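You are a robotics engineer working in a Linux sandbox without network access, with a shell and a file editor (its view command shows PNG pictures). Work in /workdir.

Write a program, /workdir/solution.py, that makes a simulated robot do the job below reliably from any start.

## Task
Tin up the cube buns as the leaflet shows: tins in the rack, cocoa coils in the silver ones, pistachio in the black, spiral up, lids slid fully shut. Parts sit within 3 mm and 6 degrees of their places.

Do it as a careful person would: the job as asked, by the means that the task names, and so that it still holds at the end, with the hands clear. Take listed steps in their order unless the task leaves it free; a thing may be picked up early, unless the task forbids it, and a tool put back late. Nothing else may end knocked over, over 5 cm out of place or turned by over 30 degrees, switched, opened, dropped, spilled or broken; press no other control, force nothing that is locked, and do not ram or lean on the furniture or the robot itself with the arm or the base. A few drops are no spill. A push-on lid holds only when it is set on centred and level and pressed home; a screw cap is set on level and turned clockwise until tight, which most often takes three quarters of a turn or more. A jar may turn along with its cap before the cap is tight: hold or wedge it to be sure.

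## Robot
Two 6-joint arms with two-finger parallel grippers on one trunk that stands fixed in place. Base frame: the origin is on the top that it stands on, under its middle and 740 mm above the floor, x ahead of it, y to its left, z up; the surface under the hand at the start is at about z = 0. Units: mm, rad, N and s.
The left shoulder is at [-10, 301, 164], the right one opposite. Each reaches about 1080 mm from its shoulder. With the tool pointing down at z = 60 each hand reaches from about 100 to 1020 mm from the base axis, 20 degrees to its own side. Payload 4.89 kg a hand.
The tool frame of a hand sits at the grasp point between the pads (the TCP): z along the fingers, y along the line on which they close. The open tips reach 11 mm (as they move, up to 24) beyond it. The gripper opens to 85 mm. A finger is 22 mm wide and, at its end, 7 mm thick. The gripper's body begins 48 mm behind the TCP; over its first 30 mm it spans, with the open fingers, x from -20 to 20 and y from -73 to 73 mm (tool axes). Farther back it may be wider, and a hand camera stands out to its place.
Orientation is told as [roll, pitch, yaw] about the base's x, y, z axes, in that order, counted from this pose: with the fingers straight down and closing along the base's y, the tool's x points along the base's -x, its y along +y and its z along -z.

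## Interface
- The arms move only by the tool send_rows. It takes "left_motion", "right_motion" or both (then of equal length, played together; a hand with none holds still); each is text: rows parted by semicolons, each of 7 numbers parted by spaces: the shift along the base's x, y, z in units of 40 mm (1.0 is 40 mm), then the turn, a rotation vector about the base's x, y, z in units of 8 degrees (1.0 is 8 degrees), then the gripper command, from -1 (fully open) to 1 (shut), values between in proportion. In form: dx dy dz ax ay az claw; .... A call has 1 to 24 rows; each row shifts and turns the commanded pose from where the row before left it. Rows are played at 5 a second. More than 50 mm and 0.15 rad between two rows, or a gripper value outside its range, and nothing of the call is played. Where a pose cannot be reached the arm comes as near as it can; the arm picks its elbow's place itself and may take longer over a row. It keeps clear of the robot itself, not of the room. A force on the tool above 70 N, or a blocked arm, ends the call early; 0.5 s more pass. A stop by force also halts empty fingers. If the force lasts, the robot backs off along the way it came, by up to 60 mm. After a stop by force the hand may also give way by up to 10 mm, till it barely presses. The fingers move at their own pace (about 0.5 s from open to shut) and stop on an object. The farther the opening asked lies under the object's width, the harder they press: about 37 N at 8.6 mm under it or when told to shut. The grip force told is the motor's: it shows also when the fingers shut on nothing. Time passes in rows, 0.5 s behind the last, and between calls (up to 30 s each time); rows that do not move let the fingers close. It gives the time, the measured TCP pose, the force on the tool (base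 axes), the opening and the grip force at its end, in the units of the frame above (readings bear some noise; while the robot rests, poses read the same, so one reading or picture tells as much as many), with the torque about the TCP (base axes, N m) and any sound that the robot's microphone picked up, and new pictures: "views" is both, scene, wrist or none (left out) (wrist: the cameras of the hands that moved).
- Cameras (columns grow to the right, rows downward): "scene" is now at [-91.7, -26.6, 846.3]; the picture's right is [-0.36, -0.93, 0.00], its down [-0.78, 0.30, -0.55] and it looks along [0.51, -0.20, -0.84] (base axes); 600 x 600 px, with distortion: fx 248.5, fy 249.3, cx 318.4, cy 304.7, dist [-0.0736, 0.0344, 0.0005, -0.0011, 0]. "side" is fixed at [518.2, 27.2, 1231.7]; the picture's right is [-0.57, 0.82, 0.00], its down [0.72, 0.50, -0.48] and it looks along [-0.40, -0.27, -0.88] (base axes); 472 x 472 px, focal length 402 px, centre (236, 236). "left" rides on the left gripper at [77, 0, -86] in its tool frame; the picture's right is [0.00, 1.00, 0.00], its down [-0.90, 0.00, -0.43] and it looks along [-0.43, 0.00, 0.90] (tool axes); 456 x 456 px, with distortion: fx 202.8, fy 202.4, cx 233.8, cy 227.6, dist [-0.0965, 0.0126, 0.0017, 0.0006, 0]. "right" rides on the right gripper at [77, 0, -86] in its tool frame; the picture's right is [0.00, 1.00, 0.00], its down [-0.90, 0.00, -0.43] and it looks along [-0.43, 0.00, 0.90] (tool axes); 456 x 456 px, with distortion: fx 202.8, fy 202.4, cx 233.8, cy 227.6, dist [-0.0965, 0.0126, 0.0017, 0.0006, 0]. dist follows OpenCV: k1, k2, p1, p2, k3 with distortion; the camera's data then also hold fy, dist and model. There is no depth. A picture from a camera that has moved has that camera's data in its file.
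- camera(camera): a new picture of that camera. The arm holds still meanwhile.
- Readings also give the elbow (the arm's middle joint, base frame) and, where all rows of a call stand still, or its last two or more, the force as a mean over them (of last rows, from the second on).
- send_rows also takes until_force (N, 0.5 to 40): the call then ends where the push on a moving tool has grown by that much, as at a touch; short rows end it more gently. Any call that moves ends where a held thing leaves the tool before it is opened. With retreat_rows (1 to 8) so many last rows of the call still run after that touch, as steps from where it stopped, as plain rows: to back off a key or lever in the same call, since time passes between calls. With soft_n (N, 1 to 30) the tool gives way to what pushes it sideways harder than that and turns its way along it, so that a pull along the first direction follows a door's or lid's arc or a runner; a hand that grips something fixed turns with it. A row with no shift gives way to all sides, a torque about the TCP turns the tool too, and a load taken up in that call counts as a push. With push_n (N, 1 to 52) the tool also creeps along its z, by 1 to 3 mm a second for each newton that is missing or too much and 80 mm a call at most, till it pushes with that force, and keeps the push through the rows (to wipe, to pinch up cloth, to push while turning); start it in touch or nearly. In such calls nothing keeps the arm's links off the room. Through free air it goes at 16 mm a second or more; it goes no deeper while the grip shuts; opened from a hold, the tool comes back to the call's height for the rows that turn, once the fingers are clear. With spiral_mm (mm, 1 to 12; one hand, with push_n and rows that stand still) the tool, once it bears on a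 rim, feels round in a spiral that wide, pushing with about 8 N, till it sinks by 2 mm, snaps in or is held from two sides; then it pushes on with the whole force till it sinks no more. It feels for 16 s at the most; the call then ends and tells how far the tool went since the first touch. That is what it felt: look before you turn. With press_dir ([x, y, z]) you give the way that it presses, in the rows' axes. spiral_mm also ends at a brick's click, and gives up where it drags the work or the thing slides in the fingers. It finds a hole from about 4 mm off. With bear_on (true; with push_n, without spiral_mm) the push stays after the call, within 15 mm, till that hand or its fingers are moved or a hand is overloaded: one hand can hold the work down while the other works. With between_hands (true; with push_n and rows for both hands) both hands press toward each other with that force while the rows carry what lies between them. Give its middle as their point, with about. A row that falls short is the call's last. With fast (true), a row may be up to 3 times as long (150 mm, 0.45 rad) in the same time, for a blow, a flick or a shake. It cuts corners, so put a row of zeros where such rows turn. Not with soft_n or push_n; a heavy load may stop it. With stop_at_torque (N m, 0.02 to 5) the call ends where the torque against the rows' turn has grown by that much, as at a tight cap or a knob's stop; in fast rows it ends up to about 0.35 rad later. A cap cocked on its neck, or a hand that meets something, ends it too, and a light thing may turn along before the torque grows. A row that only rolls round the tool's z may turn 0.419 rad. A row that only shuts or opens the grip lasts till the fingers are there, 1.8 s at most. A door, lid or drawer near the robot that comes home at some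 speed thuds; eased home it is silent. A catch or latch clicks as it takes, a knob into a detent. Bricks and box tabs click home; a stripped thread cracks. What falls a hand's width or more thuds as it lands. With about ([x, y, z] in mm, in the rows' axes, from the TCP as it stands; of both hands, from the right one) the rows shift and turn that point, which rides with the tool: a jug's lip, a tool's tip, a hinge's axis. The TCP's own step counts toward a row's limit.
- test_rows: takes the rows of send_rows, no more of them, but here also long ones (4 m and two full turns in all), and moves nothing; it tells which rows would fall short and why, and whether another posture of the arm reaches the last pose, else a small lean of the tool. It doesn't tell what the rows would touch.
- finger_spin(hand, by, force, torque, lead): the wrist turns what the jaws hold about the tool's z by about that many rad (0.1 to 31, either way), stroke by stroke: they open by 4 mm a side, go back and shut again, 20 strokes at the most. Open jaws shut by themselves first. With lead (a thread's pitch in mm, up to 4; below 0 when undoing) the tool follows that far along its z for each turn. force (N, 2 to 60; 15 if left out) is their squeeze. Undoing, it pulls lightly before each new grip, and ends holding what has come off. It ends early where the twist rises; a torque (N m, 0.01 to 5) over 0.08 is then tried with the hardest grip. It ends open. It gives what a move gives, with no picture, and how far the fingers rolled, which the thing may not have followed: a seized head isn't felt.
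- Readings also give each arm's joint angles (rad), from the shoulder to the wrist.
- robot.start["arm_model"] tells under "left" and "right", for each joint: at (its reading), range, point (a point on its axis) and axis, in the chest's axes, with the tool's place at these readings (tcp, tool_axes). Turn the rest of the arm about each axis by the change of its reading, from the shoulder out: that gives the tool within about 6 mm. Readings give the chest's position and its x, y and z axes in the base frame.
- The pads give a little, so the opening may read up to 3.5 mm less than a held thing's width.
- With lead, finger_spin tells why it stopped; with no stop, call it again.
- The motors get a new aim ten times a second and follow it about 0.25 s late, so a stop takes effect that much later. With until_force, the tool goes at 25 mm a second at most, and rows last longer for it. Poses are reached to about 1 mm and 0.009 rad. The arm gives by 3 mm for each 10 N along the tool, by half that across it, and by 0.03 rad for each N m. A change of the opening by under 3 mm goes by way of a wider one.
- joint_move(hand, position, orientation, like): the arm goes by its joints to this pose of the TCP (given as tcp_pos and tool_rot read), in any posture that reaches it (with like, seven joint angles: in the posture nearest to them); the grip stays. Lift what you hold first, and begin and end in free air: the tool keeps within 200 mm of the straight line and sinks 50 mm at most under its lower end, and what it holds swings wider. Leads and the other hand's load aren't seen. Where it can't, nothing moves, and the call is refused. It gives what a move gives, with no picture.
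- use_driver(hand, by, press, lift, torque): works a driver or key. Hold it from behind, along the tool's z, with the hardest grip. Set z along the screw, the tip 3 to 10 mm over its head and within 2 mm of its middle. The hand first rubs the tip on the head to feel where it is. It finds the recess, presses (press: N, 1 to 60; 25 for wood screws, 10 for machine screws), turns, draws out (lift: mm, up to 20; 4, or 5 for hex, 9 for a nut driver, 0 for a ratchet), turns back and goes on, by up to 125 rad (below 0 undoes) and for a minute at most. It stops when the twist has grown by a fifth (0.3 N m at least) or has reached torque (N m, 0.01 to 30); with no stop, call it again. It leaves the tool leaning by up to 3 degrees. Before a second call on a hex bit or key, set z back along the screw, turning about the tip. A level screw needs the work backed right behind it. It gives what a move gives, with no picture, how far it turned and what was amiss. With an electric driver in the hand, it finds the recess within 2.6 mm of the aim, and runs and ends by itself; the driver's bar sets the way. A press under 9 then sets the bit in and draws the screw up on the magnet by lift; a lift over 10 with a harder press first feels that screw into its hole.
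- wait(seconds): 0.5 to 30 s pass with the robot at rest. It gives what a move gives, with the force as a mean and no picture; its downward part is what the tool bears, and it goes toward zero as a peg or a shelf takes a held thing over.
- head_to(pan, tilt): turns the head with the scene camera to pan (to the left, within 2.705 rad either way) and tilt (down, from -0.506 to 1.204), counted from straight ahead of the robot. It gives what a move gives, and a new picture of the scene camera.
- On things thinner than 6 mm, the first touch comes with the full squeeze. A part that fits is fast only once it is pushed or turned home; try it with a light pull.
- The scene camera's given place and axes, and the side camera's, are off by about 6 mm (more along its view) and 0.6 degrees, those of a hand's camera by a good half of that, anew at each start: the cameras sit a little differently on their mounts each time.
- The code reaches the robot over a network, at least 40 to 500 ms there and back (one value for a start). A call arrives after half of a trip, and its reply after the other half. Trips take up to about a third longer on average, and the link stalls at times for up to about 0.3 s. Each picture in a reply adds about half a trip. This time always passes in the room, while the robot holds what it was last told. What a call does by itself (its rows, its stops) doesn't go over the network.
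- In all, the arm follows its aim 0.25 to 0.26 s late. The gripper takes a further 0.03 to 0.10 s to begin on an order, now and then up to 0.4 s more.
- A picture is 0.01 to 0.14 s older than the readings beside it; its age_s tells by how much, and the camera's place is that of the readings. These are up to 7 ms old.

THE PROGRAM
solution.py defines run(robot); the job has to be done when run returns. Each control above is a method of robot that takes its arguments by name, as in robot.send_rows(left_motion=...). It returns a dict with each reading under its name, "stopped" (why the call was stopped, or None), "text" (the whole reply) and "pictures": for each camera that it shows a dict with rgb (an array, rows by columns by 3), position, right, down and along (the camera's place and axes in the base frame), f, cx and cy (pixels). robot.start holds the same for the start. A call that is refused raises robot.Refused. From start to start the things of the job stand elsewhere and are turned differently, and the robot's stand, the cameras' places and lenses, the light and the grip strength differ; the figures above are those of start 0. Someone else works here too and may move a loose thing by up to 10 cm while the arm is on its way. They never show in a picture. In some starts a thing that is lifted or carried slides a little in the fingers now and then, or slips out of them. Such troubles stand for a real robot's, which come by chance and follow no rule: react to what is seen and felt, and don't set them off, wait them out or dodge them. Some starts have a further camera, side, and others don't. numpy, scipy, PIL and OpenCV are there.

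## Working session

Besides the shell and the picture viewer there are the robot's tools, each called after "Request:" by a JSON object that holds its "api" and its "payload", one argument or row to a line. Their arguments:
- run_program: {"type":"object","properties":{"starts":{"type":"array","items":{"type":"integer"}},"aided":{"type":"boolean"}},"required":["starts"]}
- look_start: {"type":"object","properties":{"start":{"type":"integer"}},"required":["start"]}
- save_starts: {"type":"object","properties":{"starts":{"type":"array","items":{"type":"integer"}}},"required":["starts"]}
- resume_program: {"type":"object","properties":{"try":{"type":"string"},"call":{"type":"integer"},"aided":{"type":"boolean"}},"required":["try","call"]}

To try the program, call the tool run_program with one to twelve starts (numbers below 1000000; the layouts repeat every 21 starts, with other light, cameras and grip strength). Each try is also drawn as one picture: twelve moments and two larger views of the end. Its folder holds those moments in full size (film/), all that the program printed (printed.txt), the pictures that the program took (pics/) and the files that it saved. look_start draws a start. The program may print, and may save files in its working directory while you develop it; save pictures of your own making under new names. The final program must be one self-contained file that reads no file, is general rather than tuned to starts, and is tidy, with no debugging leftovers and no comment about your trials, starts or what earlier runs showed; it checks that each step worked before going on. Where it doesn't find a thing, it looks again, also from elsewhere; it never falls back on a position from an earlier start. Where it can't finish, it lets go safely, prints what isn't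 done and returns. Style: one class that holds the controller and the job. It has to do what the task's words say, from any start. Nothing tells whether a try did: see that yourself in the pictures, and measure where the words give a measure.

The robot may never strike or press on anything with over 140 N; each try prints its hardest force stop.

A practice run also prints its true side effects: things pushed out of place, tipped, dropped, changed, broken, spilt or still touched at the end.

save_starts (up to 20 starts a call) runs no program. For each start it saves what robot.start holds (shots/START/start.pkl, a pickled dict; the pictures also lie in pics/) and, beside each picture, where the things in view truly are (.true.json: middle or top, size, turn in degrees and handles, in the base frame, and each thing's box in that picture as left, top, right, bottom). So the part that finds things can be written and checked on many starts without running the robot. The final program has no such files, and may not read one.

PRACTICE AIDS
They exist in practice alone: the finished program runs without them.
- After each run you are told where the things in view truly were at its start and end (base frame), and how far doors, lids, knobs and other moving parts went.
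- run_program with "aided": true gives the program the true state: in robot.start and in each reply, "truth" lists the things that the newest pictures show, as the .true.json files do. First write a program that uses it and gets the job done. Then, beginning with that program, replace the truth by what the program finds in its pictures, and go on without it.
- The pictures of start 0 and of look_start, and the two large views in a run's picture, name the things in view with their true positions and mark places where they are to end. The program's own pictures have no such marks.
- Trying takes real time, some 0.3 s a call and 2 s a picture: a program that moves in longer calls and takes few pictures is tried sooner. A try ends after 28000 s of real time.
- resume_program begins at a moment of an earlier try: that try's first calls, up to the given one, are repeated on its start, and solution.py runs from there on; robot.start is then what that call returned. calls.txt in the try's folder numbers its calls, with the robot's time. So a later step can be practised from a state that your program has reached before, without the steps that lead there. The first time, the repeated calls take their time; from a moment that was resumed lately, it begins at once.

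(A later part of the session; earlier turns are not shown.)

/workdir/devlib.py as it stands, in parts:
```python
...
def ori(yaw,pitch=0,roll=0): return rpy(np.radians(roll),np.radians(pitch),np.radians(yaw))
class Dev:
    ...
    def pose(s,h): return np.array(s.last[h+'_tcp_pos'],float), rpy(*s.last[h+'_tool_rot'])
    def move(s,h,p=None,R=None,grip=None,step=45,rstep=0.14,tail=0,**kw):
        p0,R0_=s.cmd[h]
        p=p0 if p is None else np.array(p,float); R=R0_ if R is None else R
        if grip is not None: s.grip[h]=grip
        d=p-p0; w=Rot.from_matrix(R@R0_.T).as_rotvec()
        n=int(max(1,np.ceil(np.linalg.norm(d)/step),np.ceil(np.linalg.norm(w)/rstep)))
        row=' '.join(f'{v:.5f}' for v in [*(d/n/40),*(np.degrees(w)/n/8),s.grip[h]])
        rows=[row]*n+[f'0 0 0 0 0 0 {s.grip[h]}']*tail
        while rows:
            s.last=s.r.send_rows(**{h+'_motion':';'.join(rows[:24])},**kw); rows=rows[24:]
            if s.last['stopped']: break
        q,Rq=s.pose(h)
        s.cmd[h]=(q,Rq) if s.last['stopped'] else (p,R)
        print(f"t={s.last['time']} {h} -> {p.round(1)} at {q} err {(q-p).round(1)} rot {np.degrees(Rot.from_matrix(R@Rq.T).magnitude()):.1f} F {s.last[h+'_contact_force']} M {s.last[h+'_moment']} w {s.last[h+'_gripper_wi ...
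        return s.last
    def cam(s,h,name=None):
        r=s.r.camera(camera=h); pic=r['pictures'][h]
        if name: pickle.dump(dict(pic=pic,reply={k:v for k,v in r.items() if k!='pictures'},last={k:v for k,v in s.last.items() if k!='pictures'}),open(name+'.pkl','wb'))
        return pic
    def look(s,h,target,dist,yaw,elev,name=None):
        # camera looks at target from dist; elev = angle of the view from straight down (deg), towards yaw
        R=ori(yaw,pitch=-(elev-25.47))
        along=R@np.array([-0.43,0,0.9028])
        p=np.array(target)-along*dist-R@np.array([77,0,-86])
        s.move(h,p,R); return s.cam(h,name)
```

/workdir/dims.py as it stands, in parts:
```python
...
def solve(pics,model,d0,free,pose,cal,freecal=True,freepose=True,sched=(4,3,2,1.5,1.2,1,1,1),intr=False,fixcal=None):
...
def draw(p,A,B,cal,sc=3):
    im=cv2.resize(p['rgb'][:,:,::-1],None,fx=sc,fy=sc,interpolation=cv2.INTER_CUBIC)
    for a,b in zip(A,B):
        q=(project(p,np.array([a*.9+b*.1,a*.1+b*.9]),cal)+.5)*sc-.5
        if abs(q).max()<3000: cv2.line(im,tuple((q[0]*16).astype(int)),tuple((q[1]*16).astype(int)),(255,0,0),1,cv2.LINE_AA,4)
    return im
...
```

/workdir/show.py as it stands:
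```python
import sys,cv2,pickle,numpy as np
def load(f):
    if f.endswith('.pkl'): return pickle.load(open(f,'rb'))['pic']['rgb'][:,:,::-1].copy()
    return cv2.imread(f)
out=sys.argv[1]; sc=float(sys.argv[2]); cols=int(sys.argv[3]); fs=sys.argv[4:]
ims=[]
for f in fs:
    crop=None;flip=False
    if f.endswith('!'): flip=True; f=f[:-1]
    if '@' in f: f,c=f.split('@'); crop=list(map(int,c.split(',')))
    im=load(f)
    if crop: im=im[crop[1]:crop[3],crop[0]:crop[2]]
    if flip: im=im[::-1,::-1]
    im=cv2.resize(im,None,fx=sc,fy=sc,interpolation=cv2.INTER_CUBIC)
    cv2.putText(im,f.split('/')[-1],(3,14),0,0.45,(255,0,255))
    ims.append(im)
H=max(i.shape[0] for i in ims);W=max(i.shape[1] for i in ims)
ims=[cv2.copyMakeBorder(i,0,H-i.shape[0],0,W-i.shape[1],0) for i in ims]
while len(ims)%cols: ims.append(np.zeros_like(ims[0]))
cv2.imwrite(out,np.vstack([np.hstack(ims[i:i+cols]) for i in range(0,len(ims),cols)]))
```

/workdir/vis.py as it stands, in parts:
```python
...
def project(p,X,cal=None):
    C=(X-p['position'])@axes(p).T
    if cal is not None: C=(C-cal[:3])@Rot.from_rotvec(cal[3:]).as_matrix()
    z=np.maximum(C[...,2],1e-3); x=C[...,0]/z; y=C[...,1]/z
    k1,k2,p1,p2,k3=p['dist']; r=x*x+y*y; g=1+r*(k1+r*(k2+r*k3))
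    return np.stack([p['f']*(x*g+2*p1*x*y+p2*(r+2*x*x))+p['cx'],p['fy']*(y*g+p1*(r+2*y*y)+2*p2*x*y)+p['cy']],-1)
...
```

View /workdir/v2.png

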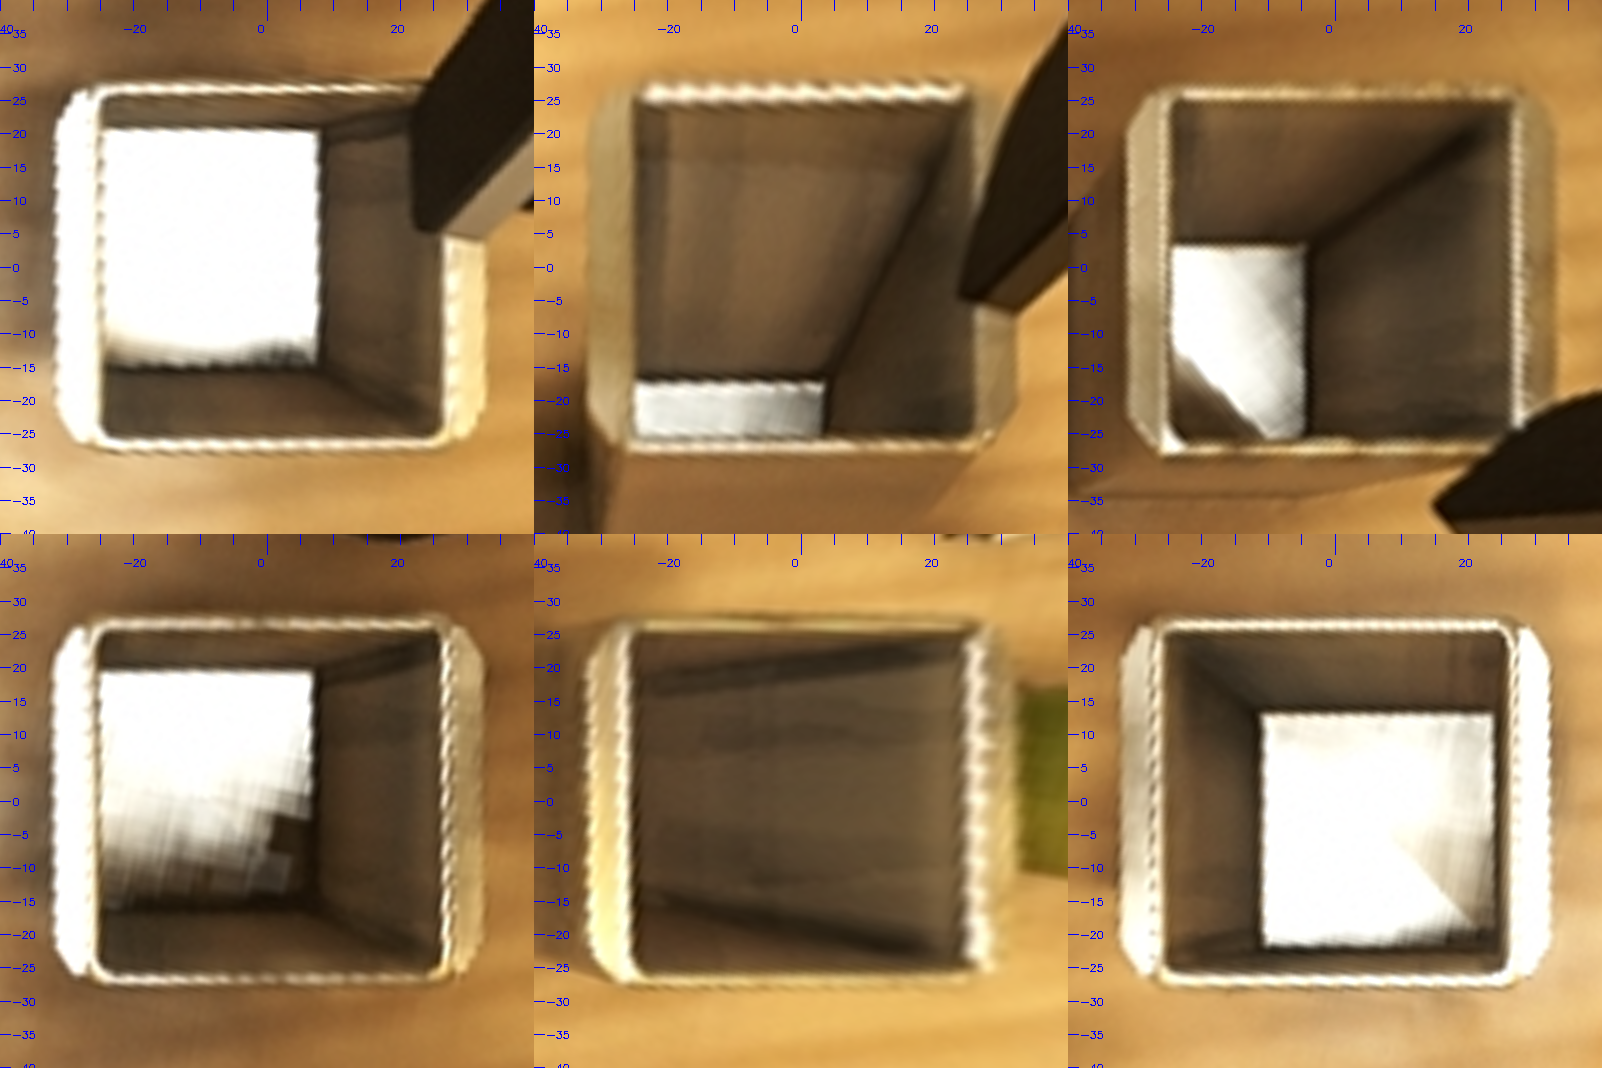

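View /workdir/v.png

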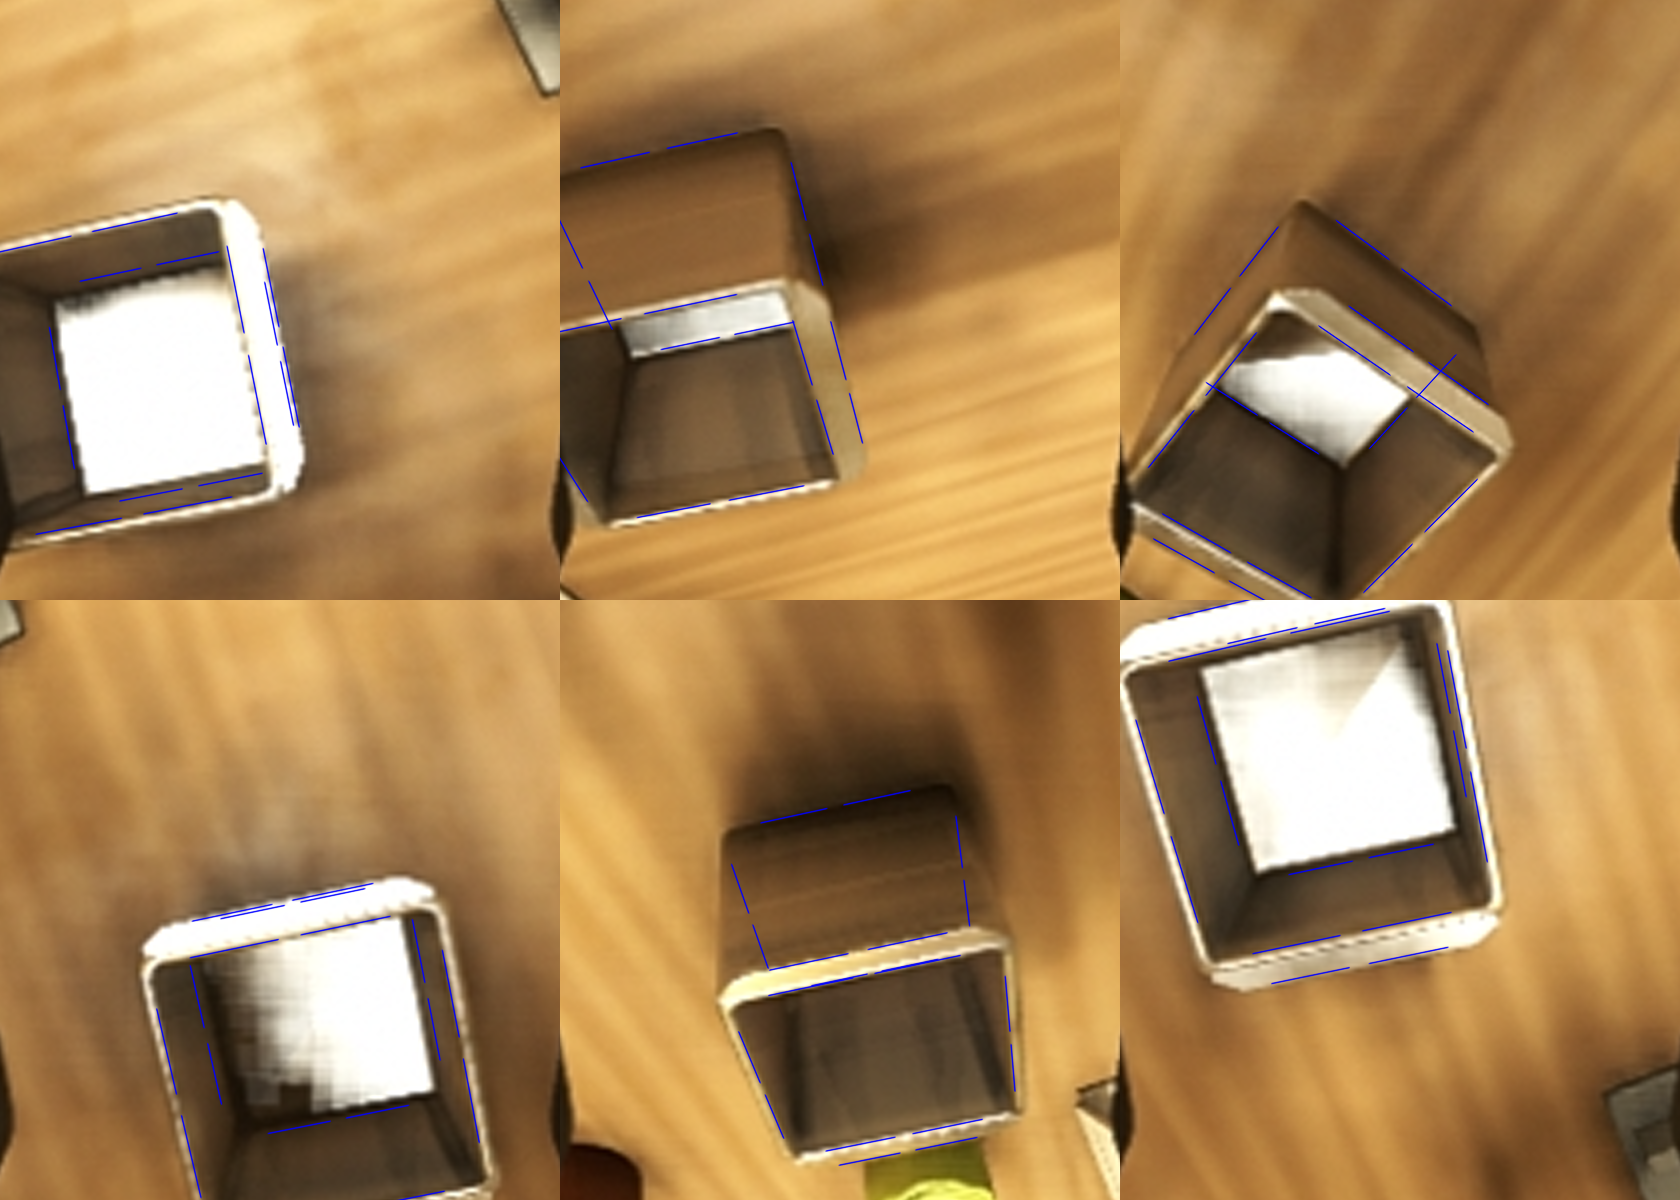

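```bash
cd /workdir; python3 - <<'E'
s=open('devlib.py').read()
s=s.replace("            if s.last['stopped']: break\n","            short=[k for k in s.last if 'out of reach' in k]\n            if short: s.last['stopped']=s.last[short[0]]\n            if s.last['stopped']: break\n")
s=s.replace(" q {s.last[h+'_joint angles']}"," g {s.last[h+'_grip_force']}")
s+='''
def loc(pose,x,y,z):
    a=np.radians(pose[2]); return np.array([pose[0]+x*np.cos(a)-y*np.sin(a),pose[1]+x*np.sin(a)+y*np.cos(a),z])
def G(w): return 1-2*w/85
def truth(d,name=None):
    for t in d.last.get('truth',[]):
        if name is None or name in t['name']: print('   T',t['name'],t['centre'],t['yaw'],t['tilt'],t['foot_top_z'])
'''
open('devlib.py','w').write(s)
E
cat > solution.py <<'E'
import sys; sys.path.insert(0,'/workdir')
from devlib import *
def run(robot):
    d=Dev(robot)
    rack=(259.8,-34.7,-88.6)
    h='left'
    d.move(h,[400,200,320],ori(0))
    h='right'
    d.move(h,[380,-300,300],ori(0))
    for i,(yaw,elev,dist,y) in enumerate([(0,10,230,-34),(80,20,200,-34),(0,30,170,-60),(-80,20,200,-34)]):
        d.look(h,[260,y,15],dist,yaw,elev,f'rack{i}')
    d.move(h,[380,-500,200],ori(0))
    for i,(yaw,elev,dist) in enumerate([(-48,5,160),(-48,40,160),(42,10,160),(42,40,160),(-5,25,160),(132,30,160)]):
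        d.look(h,[342,-553,10],dist,yaw,elev,f'lid{i}')
    d.move(h,[380,-500,200],ori(0))
    h='left'
    d.move(h,[488.75,192.75,120],ori(79.1),grip=G(76))
    d.move(h,[488.75,192.75,52],step=10,tail=1); d.cam(h,'tinpre')
    d.move(h,grip=1,tail=2)
    d.move(h,[488.75,192.75,130])
    d.move(h,loc(rack,-132,9,130),ori(91.4)); d.cam(h,'tinheld')
    d.move(h,loc(rack,-132,9,86),tail=1); d.cam(h,'tinheld2')
    d.move(h,loc(rack,-132,9,50),step=4,until_force=6); d.cam(h,'tinin')
    d.move(h,grip=G(72),tail=2)
    d.move(h,loc(rack,-132,9,130)); d.last=robot.camera(camera=h); truth(d,'tin')
    d.move(h,[360,122,130],ori(0),grip=G(62))
    d.move(h,[360,122,70],tail=1); d.cam(h,'coilpre0')
    d.move(h,[360,122,40],step=10,tail=1); d.cam(h,'coilpre')
    for w in (44,40,36):
        d.move(h,grip=G(w),tail=2)
    d.move(h,[360,122,120]); d.cam(h,'coilheld')
    d.move(h,loc(rack,-132,9,120),ori(46.4))
    d.move(h,loc(rack,-132,9,104),tail=1); d.cam(h,'coilheld2')
    d.move(h,loc(rack,-132,9,50),step=2,until_force=4); d.cam(h,'coilin')
    d.move(h,grip=G(48),tail=2)
    d.move(h,loc(rack,-132,9,130));  d.cam(h,'coildone'); d.last=robot.camera(camera=h); truth(d)
    d.move(h,[400,300,200],ori(0))
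E
```

```text
(no output)
```

Request:
{"api": "run_program", "payload": {
  "starts": [0],
  "aided": true
}}

```text
start 0: the program ran to its end; ended at 73 s after 58 calls; force stops 0; side effects: none; picture: runs/008_start0/film.png
truly, at the start (base frame, mm): tin rack middle [260.0, -34.0, 15.0], turned -89.0 degrees; cube tin middle [255.0, 247.0, 28.0], turned 37.0 degrees; cocoa dough coil middle [292.0, -258.0, 14.0], turned -11.0 degrees; sliding lid middle [115.0, -301.0, 13.0], turned -171.0 degrees; cube tin middle [139.0, 164.0, 28.0], turned 101.0 degrees; pistachio dough coil middle [440.0, -49.0, 14.0], turned -109.0 degrees; sliding lid middle [198.0, -641.0, 13.0], turned -59.0 degrees; cube tin middle [489.0, 193.0, 28.0], turned -101.0 degrees; cocoa dough coil middle [360.0, 122.0, 14.0], turned -55.0 degrees; sliding lid middle [342.0, -553.0, 13.0], turned -138.0 degrees; cube tin middle [94.0, -135.0, 28.0], turned 167.0 degrees; pistachio dough coil middle [467.0, 75.0, 14.0], turned -133.0 degrees; sliding lid middle [248.0, -395.0, 13.0], turned 153.0 degrees; leaflet middle [626.0, -123.0, 133.0], turned -88.0 degrees; brownie pack middle [146.0, -885.0, 9.0], turned -4.0 degrees; pastry board middle [376.0, -150.0, 4.0], turned -90.0 degrees
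truly, at the end (base frame, mm): tin rack middle [260.0, -34.0, 15.0], turned -89.0 degrees; cube tin middle [255.0, 247.0, 28.0], turned 37.0 degrees; cocoa dough coil middle [292.0, -258.0, 14.0], turned -11.0 degrees; sliding lid middle [115.0, -301.0, 13.0], turned -171.0 degrees; cube tin middle [139.0, 164.0, 28.0], turned 101.0 degrees; pistachio dough coil middle [440.0, -49.0, 14.0], turned -109.0 degrees; sliding lid middle [198.0, -641.0, 13.0], turned -59.0 degrees; cube tin middle [266.0, 98.0, 31.0], turned -88.0 degrees; cocoa dough coil middle [265.0, 96.0, 21.0], turned -10.0 degrees; sliding lid middle [346.0, -473.0, 13.0], turned -141.0 degrees; cube tin middle [94.0, -135.0, 28.0], turned 167.0 degrees; pistachio dough coil middle [467.0, 75.0, 14.0], turned -133.0 degrees; sliding lid middle [248.0, -395.0, 13.0], turned 153.0 degrees; docker frame middle [406.0, 372.0, 24.0], turned -180.0 degrees; drying board middle [406.0, 365.0, 10.0], turned -90.0 degrees; docker handle middle [264.0, 376.0, 12.0], turned -87.0 degrees
-0.2] M [0.0, -0.02, -0.01] w 44.0 g 0.0 stop None
t=60.5 left -> [360. 122.  40.] at [360.8 121.3  39.6] err [ 0.8 -0.7 -0.4] rot 0.2 F [-1.0, -0.9, 0.0] M [-0.03, -0.01, 0.01] w 42.1 g 5.1 stop None
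t=61.6 left -> [360. 122.  40.] at [360.8 121.3  39.7] err [ 0.8 -0.7 -0.3] rot 0.2 F [0.5, 0.1, 1.4] M [0.04, 0.0, 0.0] w 42.1 g 20.1 stop None
t=62.6 left -> [360. 122. 120.] at [360.5 121.7 119.7] err [ 0.5 -0.3 -0.3] rot 0.2 F [-0.3, 0.2, 0.2] M [0.01, 0.04, 0.01] w 42.1 g 20.0 stop None
t=64.4 left -> [265.6  97.5 120. ] at [266.   97.  120.6] err [ 0.4 -0.5  0.6] rot 0.3 F [0.3, -0.3, -0.1] M [0.01, 0.01, 0.01] w 42.1 g 20.0 stop None
t=65.4 left -> [265.6  97.5 104. ] at [266.1  96.8 104.5] err [ 0.5 -0.7  0.5] rot 0.5 F [-0.2, 0.3, -1.1] M [0.02, -0.01, -0.01] w 42.1 g 19.7 stop None
t=68.7 left -> [265.6  97.5  50. ] at [265.7  96.9  81.4] err [ 0.1 -0.6 31.4] rot 0.4 F [0.5, -0.4, 0.7] M [-0.01, -0.01, 0.0] w 42.1 g 19.7 stop stopped in row 13 (left hand): the force on the tool changed by as much as was asked; the commanded pose now lies on the row's line, as far along as the tool got
t=70.1 left -> [265.7  96.9  81.4] at [265.7  96.9  81.4] err [0. 0. 0.] rot 0.5 F [0.0, -0.2, 0.1] M [-0.03, 0.02, -0.02] w 47.8 g 0.0 stop None
t=71.1 left -> [265.6  97.5 130. ] at [265.5  98.2 130.4] err [-0.1  0.7  0.4] rot 0.5 F [1.4, 0.2, -0.8] M [0.0, 0.0, 0.02] w 47.8 g 0.0 stop None
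   T tin rack [260.0, -34.0, 15.0] -89.0 0 [0.0, 29.0]
   T cube tin [255.0, 247.0, 28.0] 37.0 0 [0.0, 56.0]
   T cocoa dough coil [292.0, -258.0, 14.0] -11.0 0 [0.0, 28.0]
   T sliding lid [115.0, -301.0, 13.0] -171.0 0 [0.0, 25.0]
   T cube tin [139.0, 164.0, 28.0] 101.0 0 [0.0, 56.0]
   T pistachio dough coil [440.0, -49.0, 14.0] -109.0 0 [0.0, 27.0]
   T sliding lid [198.0, -641.0, 13.0] -59.0 0 [0.0, 25.0]
   T cube tin [266.0, 98.0, 31.0] -88.0 0 [3.0, 59.0]
   T cocoa dough coil [265.0, 96.0, 21.0] -10.0 0 [7.0, 35.0]
   T sliding lid [346.0, -473.0, 13.0] -141.0 0 [0.0, 25.0]
   T cube tin [94.0, -135.0, 28.0] 167.0 0 [0.0, 56.0]
   T pistachio dough coil [467.0, 75.0, 14.0] -133.0 0 [0.0, 27.0]
   T sliding lid [248.0, -395.0, 13.0] 153.0 0 [0.0, 25.0]
   T docker handle [264.0, 376.0, 12.0] -87.0 0 [0.0, 25.0]
   T pastry board [376.0, -150.0, 4.0] -90.0 0 [0.0, 8.0]
   T drying board [406.0, 365.0, 10.0] -90.0 0 [0.0, 19.0]
t=73.1 left -> [400. 300. 200.] at [399.4 300.3 199.8] err [-0.6  0.3 -0.2] rot 0.5 F [-0.6, 0.1, 0.2] M [0.05, -0.03, 0.04] w 47.8 g 0.1 stop None
```

```bash
cd /workdir; R=runs/008_start0; cut -c1-260 $R/printed.txt | tail -n +14; python3 show.py v.png 1.6 3 $R/{tinpre,tinheld,tinin,coilpre0,coilpre,coilheld,coilheld2,coilin,coildone}.pkl@70,90,390,400
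```

```text
t=37.0 right -> [ 380. -500.  200.] at [ 379.5 -501.   200.7] err [-0.5 -1.   0.7] rot 0.3 F [-0.2, 0.2, -0.1] M [-0.01, -0.03, 0.01] w 85.2 g 0.1 stop None
t=39.6 left -> [488.8 192.8 120. ] at [489.  192.  119.5] err [ 0.2 -0.8 -0.5] rot 0.2 F [0.0, -1.0, 0.8] M [0.04, -0.02, -0.02] w 76.3 g 0.1 stop None
t=41.8 left -> [488.8 192.8  52. ] at [489.3 192.3  52.2] err [ 0.6 -0.4  0.2] rot 0.3 F [-0.3, -1.0, 0.0] M [-0.02, 0.0, -0.01] w 76.3 g 0.0 stop None
t=43.2 left -> [488.8 192.8  52. ] at [489.2 192.3  52.5] err [ 0.4 -0.4  0.5] rot 0.3 F [0.3, 0.1, 0.0] M [-0.03, -0.01, -0.04] w 56.0 g 36.3 stop None
t=44.2 left -> [488.8 192.8 130. ] at [489.1 192.3 130.6] err [ 0.4 -0.4  0.6] rot 0.2 F [-0.3, 0.1, -0.7] M [-0.02, 0.01, 0.0] w 56.0 g 36.8 stop None
t=46.1 left -> [265.6  97.5 130. ] at [265.2  98.  130.3] err [-0.4  0.5  0.3] rot 0.2 F [-0.4, -1.2, -0.5] M [-0.01, 0.0, 0.0] w 56.0 g 36.2 stop None
t=47.1 left -> [265.6  97.5  86. ] at [266.   97.7  85.5] err [ 0.4  0.2 -0.5] rot 0.2 F [-0.2, 0.4, -1.1] M [0.0, -0.04, -0.02] w 56.0 g 36.6 stop None
t=49.7 left -> [265.6  97.5  50. ] at [265.9  97.1  55.5] err [ 0.3 -0.4  5.5] rot 0.2 F [1.2, -0.4, 0.0] M [0.01, -0.01, 0.0] w 56.0 g 36.7 stop stopped in row 9 (left hand): the force on the tool changed by as much as was asked; the commanded pose now lies o
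t=51.2 left -> [265.9  97.1  55.5] at [265.9  97.1  55.5] err [0. 0. 0.] rot 0.0 F [0.0, -0.2, 0.8] M [0.0, 0.0, 0.0] w 71.9 g 0.2 stop None
t=52.1 left -> [265.6  97.5 130. ] at [265.8  98.1 129.5] err [ 0.2  0.6 -0.5] rot 0.1 F [0.3, 0.6, 0.2] M [0.01, 0.0, -0.02] w 71.9 g 0.1 stop None
   T tin rack [260.0, -34.0, 15.0] -89.0 0 [0.0, 29.0]
   T cube tin [255.0, 247.0, 28.0] 37.0 0 [0.0, 56.0]
   T cube tin [139.0, 164.0, 28.0] 101.0 0 [0.0, 56.0]
   T cube tin [266.0, 98.0, 31.0] -88.0 0 [3.0, 59.0]
   T cube tin [94.0, -135.0, 28.0] 167.0 0 [0.0, 56.0]
t=55.2 left -> [360. 122. 130.] at [360.1 121.7 130. ] err [ 0.1 -0.3  0. ] rot 0.3 F [0.7, -0.9, -0.7] M [0.03, -0.01, -0.02] w 62.0 g 0.0 stop None
t=56.4 left -> [360. 122.  70.] at [360.6 121.4  70.3] err [ 0.6 -0.6  0.3] rot 0.2 F [-0.3, 0.0, -0.2] M [0.02, -0.03, 0.0] w 62.0 g 0.0 stop None
t=57.8 left -> [360. 122.  40.] at [360.8 121.3  39.6] err [ 0.8 -0.7 -0.4] rot 0.2 F [-0.1, 0.0, 0.5] M [0.01, 0.01, 0.01] w 62.0 g 0.1 stop None
t=59.3 left -> [360. 122.  40.] at [360.8 121.3  39.6] err [ 0.8 -0.7 -0.4] rot 0.2 F [-0.7, -0.4, -0.2] M [0.0, -0.02, -0.01] w 44.0 g 0.0 stop None
t=60.5 left -> [360. 122.  40.] at [360.8 121.3  39.6] err [ 0.8 -0.7 -0.4] rot 0.2 F [-1.0, -0.9, 0.0] M [-0.03, -0.01, 0.01] w 42.1 g 5.1 stop None
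t=61.6 left -> [360. 122.  40.] at [360.8 121.3  39.7] err [ 0.8 -0.7 -0.3] rot 0.2 F [0.5, 0.1, 1.4] M [0.04, 0.0, 0.0] w 42.1 g 20.1 stop None
t=62.6 left -> [360. 122. 120.] at [360.5 121.7 119.7] err [ 0.5 -0.3 -0.3] rot 0.2 F [-0.3, 0.2, 0.2] M [0.01, 0.04, 0.01] w 42.1 g 20.0 stop None
t=64.4 left -> [265.6  97.5 120. ] at [266.   97.  120.6] err [ 0.4 -0.5  0.6] rot 0.3 F [0.3, -0.3, -0.1] M [0.01, 0.01, 0.01] w 42.1 g 20.0 stop None
t=65.4 left -> [265.6  97.5 104. ] at [266.1  96.8 104.5] err [ 0.5 -0.7  0.5] rot 0.5 F [-0.2, 0.3, -1.1] M [0.02, -0.01, -0.01] w 42.1 g 19.7 stop None
t=68.7 left -> [265.6  97.5  50. ] at [265.7  96.9  81.4] err [ 0.1 -0.6 31.4] rot 0.4 F [0.5, -0.4, 0.7] M [-0.01, -0.01, 0.0] w 42.1 g 19.7 stop stopped in row 13 (left hand): the force on the tool changed by as much as was asked; the commanded pose now lies
t=70.1 left -> [265.7  96.9  81.4] at [265.7  96.9  81.4] err [0. 0. 0.] rot 0.5 F [0.0, -0.2, 0.1] M [-0.03, 0.02, -0.02] w 47.8 g 0.0 stop None
t=71.1 left -> [265.6  97.5 130. ] at [265.5  98.2 130.4] err [-0.1  0.7  0.4] rot 0.5 F [1.4, 0.2, -0.8] M [0.0, 0.0, 0.02] w 47.8 g 0.0 stop None
   T tin rack [260.0, -34.0, 15.0] -89.0 0 [0.0, 29.0]
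   T cube tin [255.0, 247.0, 28.0] 37.0 0 [0.0, 56.0]
   T cocoa dough coil [292.0, -258.0, 14.0] -11.0 0 [0.0, 28.0]
   T sliding lid [115.0, -301.0, 13.0] -171.0 0 [0.0, 25.0]
   T cube tin [139.0, 164.0, 28.0] 101.0 0 [0.0, 56.0]
   T pistachio dough coil [440.0, -49.0, 14.0] -109.0 0 [0.0, 27.0]
   T sliding lid [198.0, -641.0, 13.0] -59.0 0 [0.0, 25.0]
   T cube tin [266.0, 98.0, 31.0] -88.0 0 [3.0, 59.0]
   T cocoa dough coil [265.0, 96.0, 21.0] -10.0 0 [7.0, 35.0]
   T sliding lid [346.0, -473.0, 13.0] -141.0 0 [0.0, 25.0]
   T cube tin [94.0, -135.0, 28.0] 167.0 0 [0.0, 56.0]
   T pistachio dough coil [467.0, 75.0, 14.0] -133.0 0 [0.0, 27.0]
   T sliding lid [248.0, -395.0, 13.0] 153.0 0 [0.0, 25.0]
   T docker handle [264.0, 376.0, 12.0] -87.0 0 [0.0, 25.0]
   T pastry board [376.0, -150.0, 4.0] -90.0 0 [0.0, 8.0]
   T drying board [406.0, 365.0, 10.0] -90.0 0 [0.0, 19.0]
t=73.1 left -> [400. 300. 200.] at [399.4 300.3 199.8] err [-0.6  0.3 -0.2] rot 0.5 F [-0.6, 0.1, 0.2] M [0.05, -0.03, 0.04] w 47.8 g 0.1 stop None
```

View /workdir/v.png

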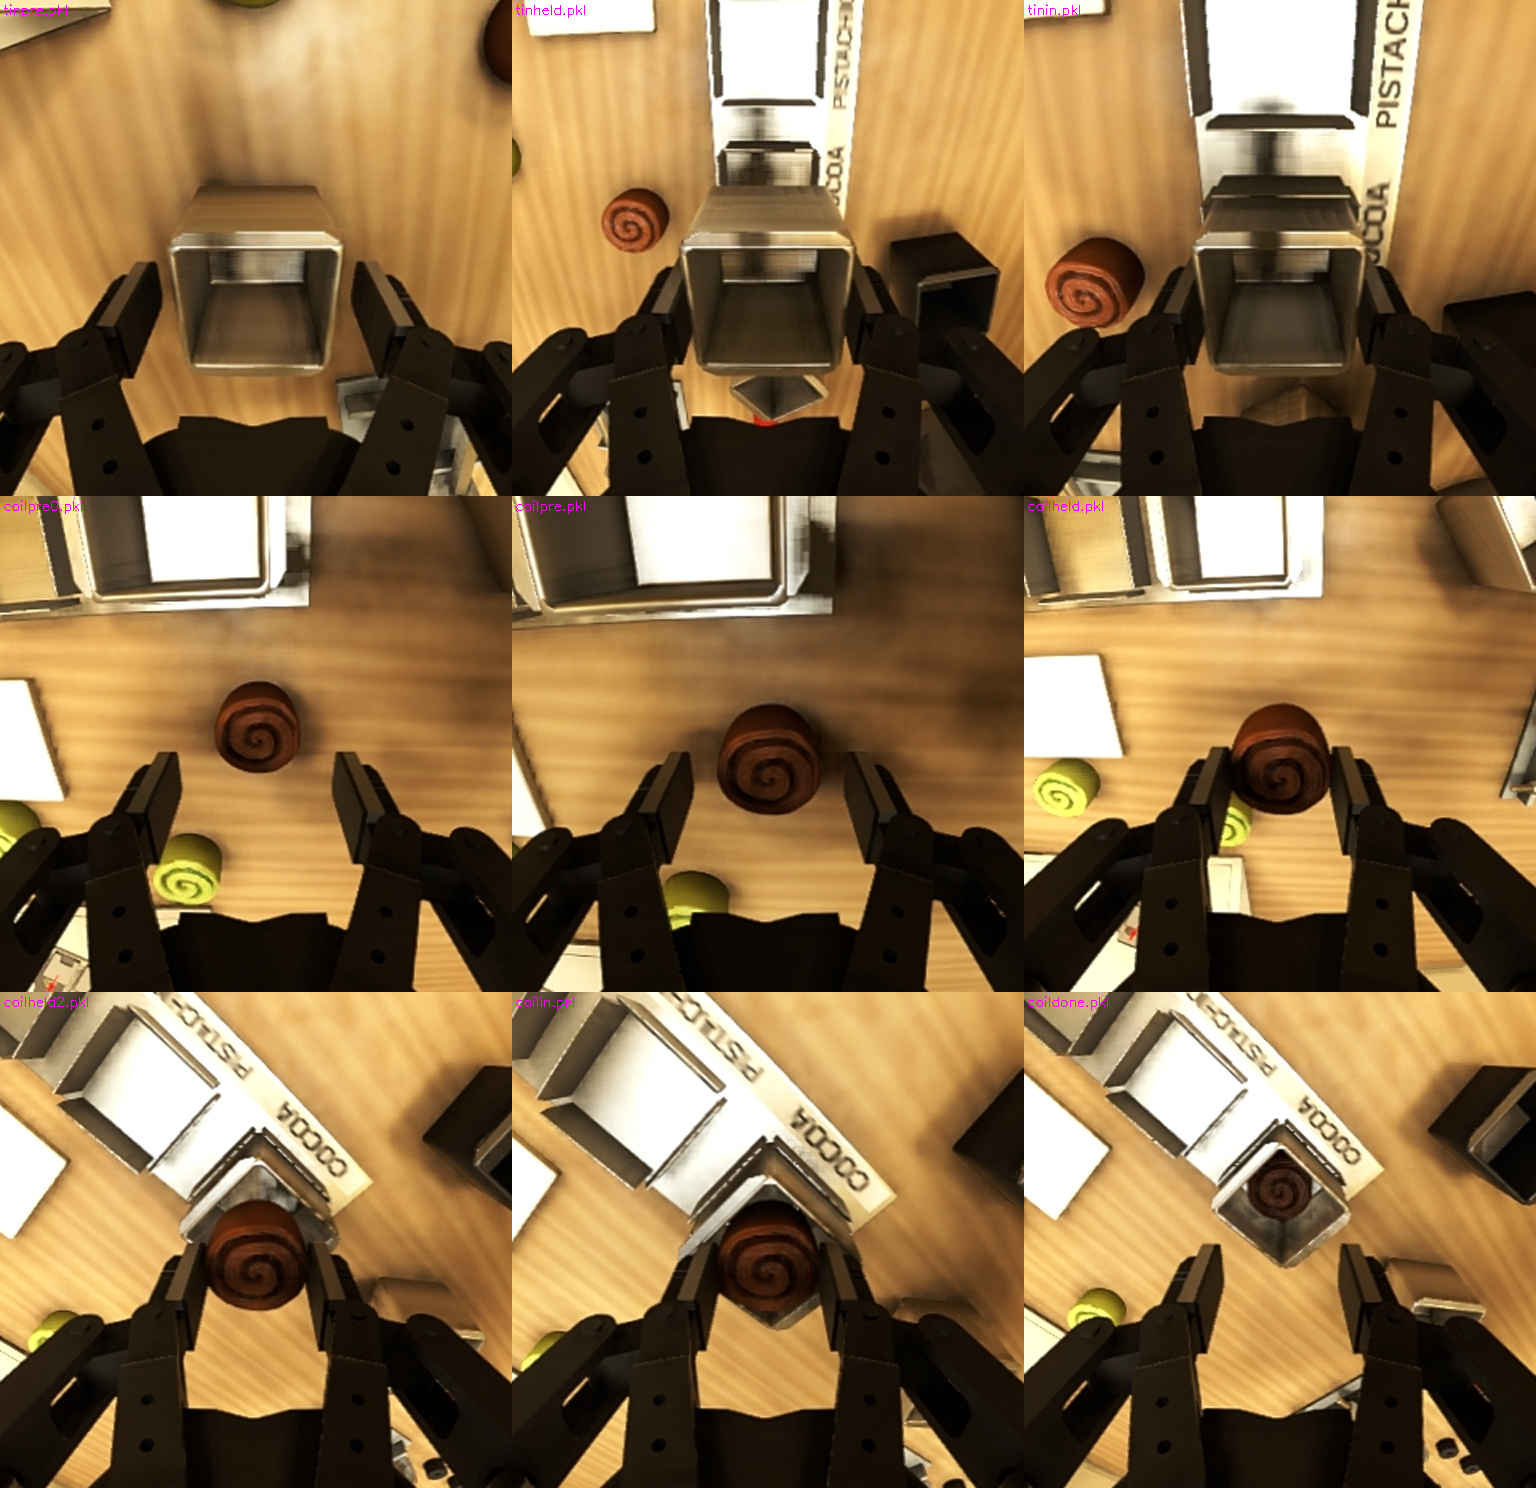

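```bash
cd /workdir; R=runs/008_start0; python3 show.py v.png 1.1 3 $R/lid?.pkl; cut -c1-200 $R/printed.txt | head -14; cat $R/calls.txt | tail -3; python3 - <<'E'
from dims import *
R='/workdir/runs/008_start0/'
pics=[load(R+f'rack{i}.pkl') for i in range(4)]
d=dict(L=180,W=47,zp=3,pitch=88,cy=9,rim=31.1,zr=28.6,floor=29.2)
x,d,A,B=solve(pics,rack,d,[],(260,-34,-89),np.zeros(6))
np.save('cal0r.npy',x[3:9])
x,d,A,B=solve(pics,rack,d,list(d),x[:3],x[3:9],sched=(1.5,1,1,1))
R='/workdir/runs/007_start0/'
d=dict(L=180,W=47,zp=3,pitch=88,cy=9,rim=31.1,zr=28.6,floor=29.2)
for ii in (range(11),(0,4,8),(1,5,9),(0,2,5,8),(3,6,7,10)):
    pics=[load(R+f'rack{i}.pkl') for i in ii]
    x,d,A,B=solve(pics,rack,d,[],(260,-34,-89),np.zeros(6))
E
```

```text
t=2.1 left -> [400. 200. 320.] at [398.3 200.6 319.3] err [-1.7  0.6 -0.7] rot 0.2 F [-0.3, 0.4, -0.2] M [-0.03, 0.02, -0.01] w 84.9 g 0.2 stop None
t=4.9 right -> [ 380. -300.  300.] at [ 378.8 -300.9  300.3] err [-1.2 -0.9  0.3] rot 0.4 F [0.4, 0.3, 0.0] M [-0.01, -0.01, 0.0] w 85.2 g 0.0 stop None
t=7.2 right -> [271.3 -34.  138.1] at [270.2 -35.  139.3] err [-1.1 -1.   1.2] rot 0.3 F [-0.1, 0.2, -0.5] M [-0.01, 0.04, 0.0] w 85.2 g 0.0 stop None
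t=10.1 right -> [260.  -33.9 110. ] at [259.4 -35.1 109.7] err [-0.6 -1.2 -0.3] rot 0.2 F [-0.1, -0.2, 0.6] M [0.0, -0.01, -0.05] w 85.2 g 0.0 stop None
t=12.9 right -> [258.6 -60.   82.6] at [258.2 -61.5  82.6] err [-0.4 -1.5  0. ] rot 0.1 F [0.3, 0.2, -0.1] M [0.0, 0.0, 0.01] w 85.2 g 0.1 stop None
t=15.8 right -> [260.  -34.1 110. ] at [260.1 -34.4 109.8] err [ 0.1 -0.3 -0.2] rot 0.4 F [-0.1, 0.1, 0.1] M [0.03, -0.01, 0.0] w 85.2 g 0.1 stop None
t=18.6 right -> [ 380. -500.  200.] at [ 380.2 -500.8  199.3] err [ 0.2 -0.8 -0.7] rot 0.3 F [0.0, 0.1, -0.5] M [0.03, 0.04, 0.01] w 85.2 g 0.1 stop None
t=20.6 right -> [ 360.8 -573.9   61.9] at [ 359.7 -575.2   61.9] err [-1.1 -1.3  0. ] rot 0.2 F [0.7, 0.4, 0.1] M [-0.01, 0.04, 0.02] w 85.2 g 0.1 stop None
t=22.3 right -> [ 337.5 -548.    68.6] at [ 336.3 -548.9   69. ] err [-1.2 -0.9  0.4] rot 0.4 F [0.4, 0.7, 0.0] M [-0.02, 0.0, 0.01] w 85.2 g 0.1 stop None
t=25.3 right -> [ 359.5 -537.3   64.1] at [ 359.  -538.2   63.9] err [-0.5 -0.9 -0.2] rot 0.1 F [-0.4, -0.4, -0.6] M [-0.04, 0.02, -0.01] w 85.2 g 0.0 stop None
t=26.8 right -> [ 337.  -557.5   68.6] at [ 336.  -559.8   67.9] err [-1.  -2.3 -0.7] rot 0.4 F [0.4, -0.4, 0.2] M [-0.02, -0.01, 0.01] w 85.2 g 0.0 stop None
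t=28.9 right -> [ 350.6 -553.8   68.4] at [ 349.6 -554.8   67.7] err [-1.  -1.  -0.7] rot 0.3 F [-0.2, -0.9, -0.4] M [-0.02, 0.0, 0.02] w 85.2 g 0.0 stop None
t=33.1 right -> [ 339.6 -550.4   68.9] at [ 339.8 -552.    67.4] err [ 0.2 -1.6 -1.5] rot 7.7 F [0.0, 0.3, 0.3] M [0.0, 0.01, -0.02] w 85.2 g 0.1 stop row 18 (row 18: joint 6 at its end (1 is at the s
t=37.0 right -> [ 380. -500.  200.] at [ 379.5 -501.   200.7] err [-0.5 -1.   0.7] rot 0.3 F [-0.2, 0.2, -0.1] M [-0.01, -0.03, 0.01] w 85.2 g 0.1 stop None
56 71.2 s camera
57 71.3 s camera
58 73.1 s send_rows
pose [259.85 -34.06 -88.5 ] cal [ 4.33  2.7  -1.33] [-0.16 -0.05 -0.32] {} intr [0. 0. 0. 0.] med 0.295 253
pose [260.09 -34.19 -89.24] cal [ 4.75  2.26 -0.  ] [-0.34 -0.19  0.37] {'L': np.float64(177.55), 'W': np.float64(46.39), 'zp': np.float64(3.91), 'pitch': np.float64(87.28), 'cy': np.float64(8.49), 'rim': np.float64(30.82), 'zr': np.float64(29.22), 'floor': np.float64(29.0)} intr [0. 0. 0. 0.] med 0.234 254
pose [259.78 -34.76 -88.61] cal [ 1.56  3.59 -3.97] [ 0.31  0.34 -0.07] {} intr [0. 0. 0. 0.] med 0.298 631
pose [259.92 -34.74 -87.96] cal [ 1.29  4.44 -4.12] [ 0.46  0.41 -0.77] {} intr [0. 0. 0. 0.] med 0.259 180
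pose [259.85 -34.61 -88.35] cal [ 1.82  2.25 -4.02] [ 0.06  0.33 -0.41] {} intr [0. 0. 0. 0.] med 0.253 165
pose [259.61 -34.57 -88.59] cal [ 1.34  3.07 -3.79] [ 0.22  0.41 -0.03] {} intr [0. 0. 0. 0.] med 0.259 234
pose [260.   -34.63 -89.17] cal [ 1.72  2.6  -3.66] [0.07 0.33 0.45] {} intr [0. 0. 0. 0.] med 0.288 222
```

View /workdir/v.png

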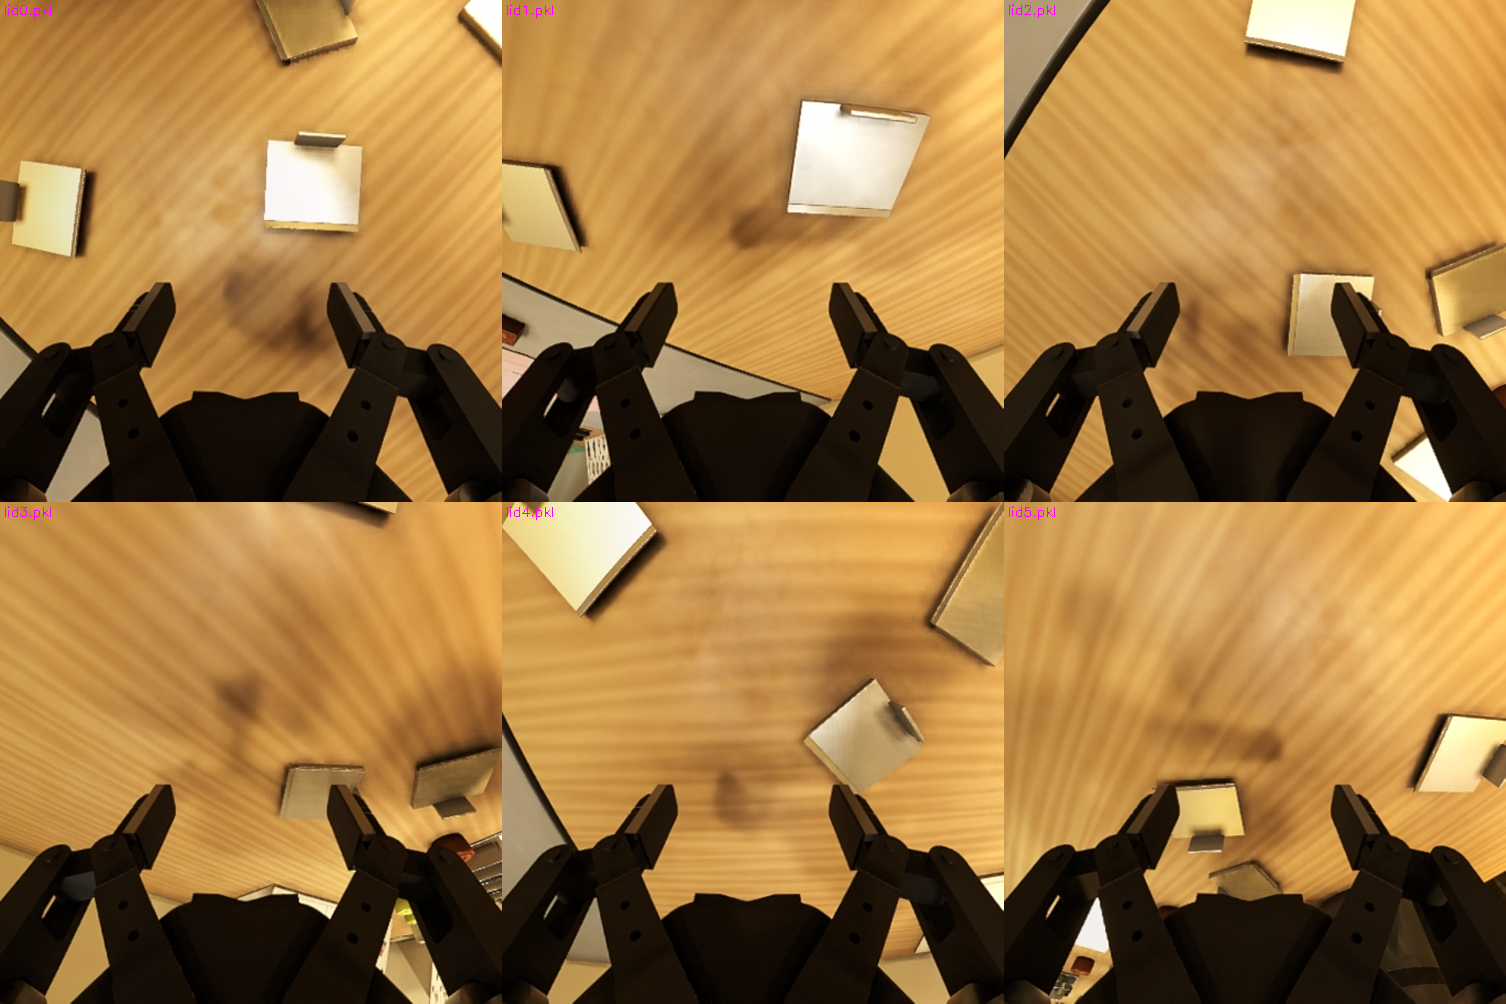

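```bash
cd /workdir; python3 - <<'E'
from dims import *
cal=np.load('cal0r.npy')
R='/workdir/runs/008_start0/'
def lid(d):
    S=[]
    def add(a,b,n,tag):
        a=np.array(a,float);b=np.array(b,float)
        for i in range(n): S.append((a+(b-a)*i/n,a+(b-a)*(i+1)/n,tag))
    for s in(-1,1):
        add((s*d['hw'],-28,d['z']),(s*d['hw'],22,d['z']),3,'side')
        add((s*20,-31.5,d['z']),(s*32,-31.5,d['z']),1,'rear')
        add((s*d['tw'],d['ty'],10),(s*d['tw'],d['ty'],22),1,'tabside')
    add((-30,d['fy'],d['fz']),(30,d['fy'],d['fz']),3,'front')
    add((-30,d['ky'],d['z']),(30,d['ky'],d['z']),3,'kink')
    add((-14,d['ty'],d['tz']),(14,d['ty'],d['tz']),2,'tab')
    return S
pics=[load(R+f'lid{i}.pkl') for i in range(6)]
d=dict(hw=35,z=6.5,tw=18,ty=-29.5,fy=31.5,fz=8.5,ky=26,tz=25)
x,d,A,B=solve(pics,lid,d,list(d),(346,-473,-141),cal,freecal=False,sched=(2,1.5,1,1,1))
pics2=[load(f'/workdir/runs/004_start0/lid{i}.pkl') for i in range(3)]
x2,d,A2,B2=solve(pics2,lid,d,list(d),(342,-553,-138),cal,freecal=False,sched=(2,1.5,1,1,1))
def crop(p,A,B,pos):
    c=(project(p,np.array([*pos[:2],8.]),cal)*4).astype(int); return draw(p,A,B,cal,4)[c[1]-260:c[1]+260,c[0]-260:c[0]+260]
cv2.imwrite('v.png',np.vstack([np.hstack([crop(pics[i],A,B,x) for i in (0,1,4)]),np.hstack([crop(p,A2,B2,x2) for p in pics2])]))
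E
```

```text
pose [ 346.64 -471.47 -140.35] cal [ 4.33  2.7  -1.33] [-0.16 -0.05 -0.32] {'hw': np.float64(35.7), 'z': np.float64(3.56), 'tw': np.float64(18.41), 'ty': np.float64(-29.66), 'fy': np.float64(31.28), 'fz': np.float64(8.87), 'ky': np.float64(27.93), 'tz': np.float64(24.36)} intr [0. 0. 0. 0.] med 0.111 76
pose [ 341.46 -553.23 -137.75] cal [ 4.33  2.7  -1.33] [-0.16 -0.05 -0.32] {'hw': np.float64(34.95), 'z': np.float64(6.73), 'tw': np.float64(16.35), 'ty': np.float64(-29.56), 'fy': np.float64(31.7), 'fz': np.float64(9.57), 'ky': np.float64(26.9), 'tz': np.float64(21.79)} intr [0. 0. 0. 0.] med 0.154 54
```

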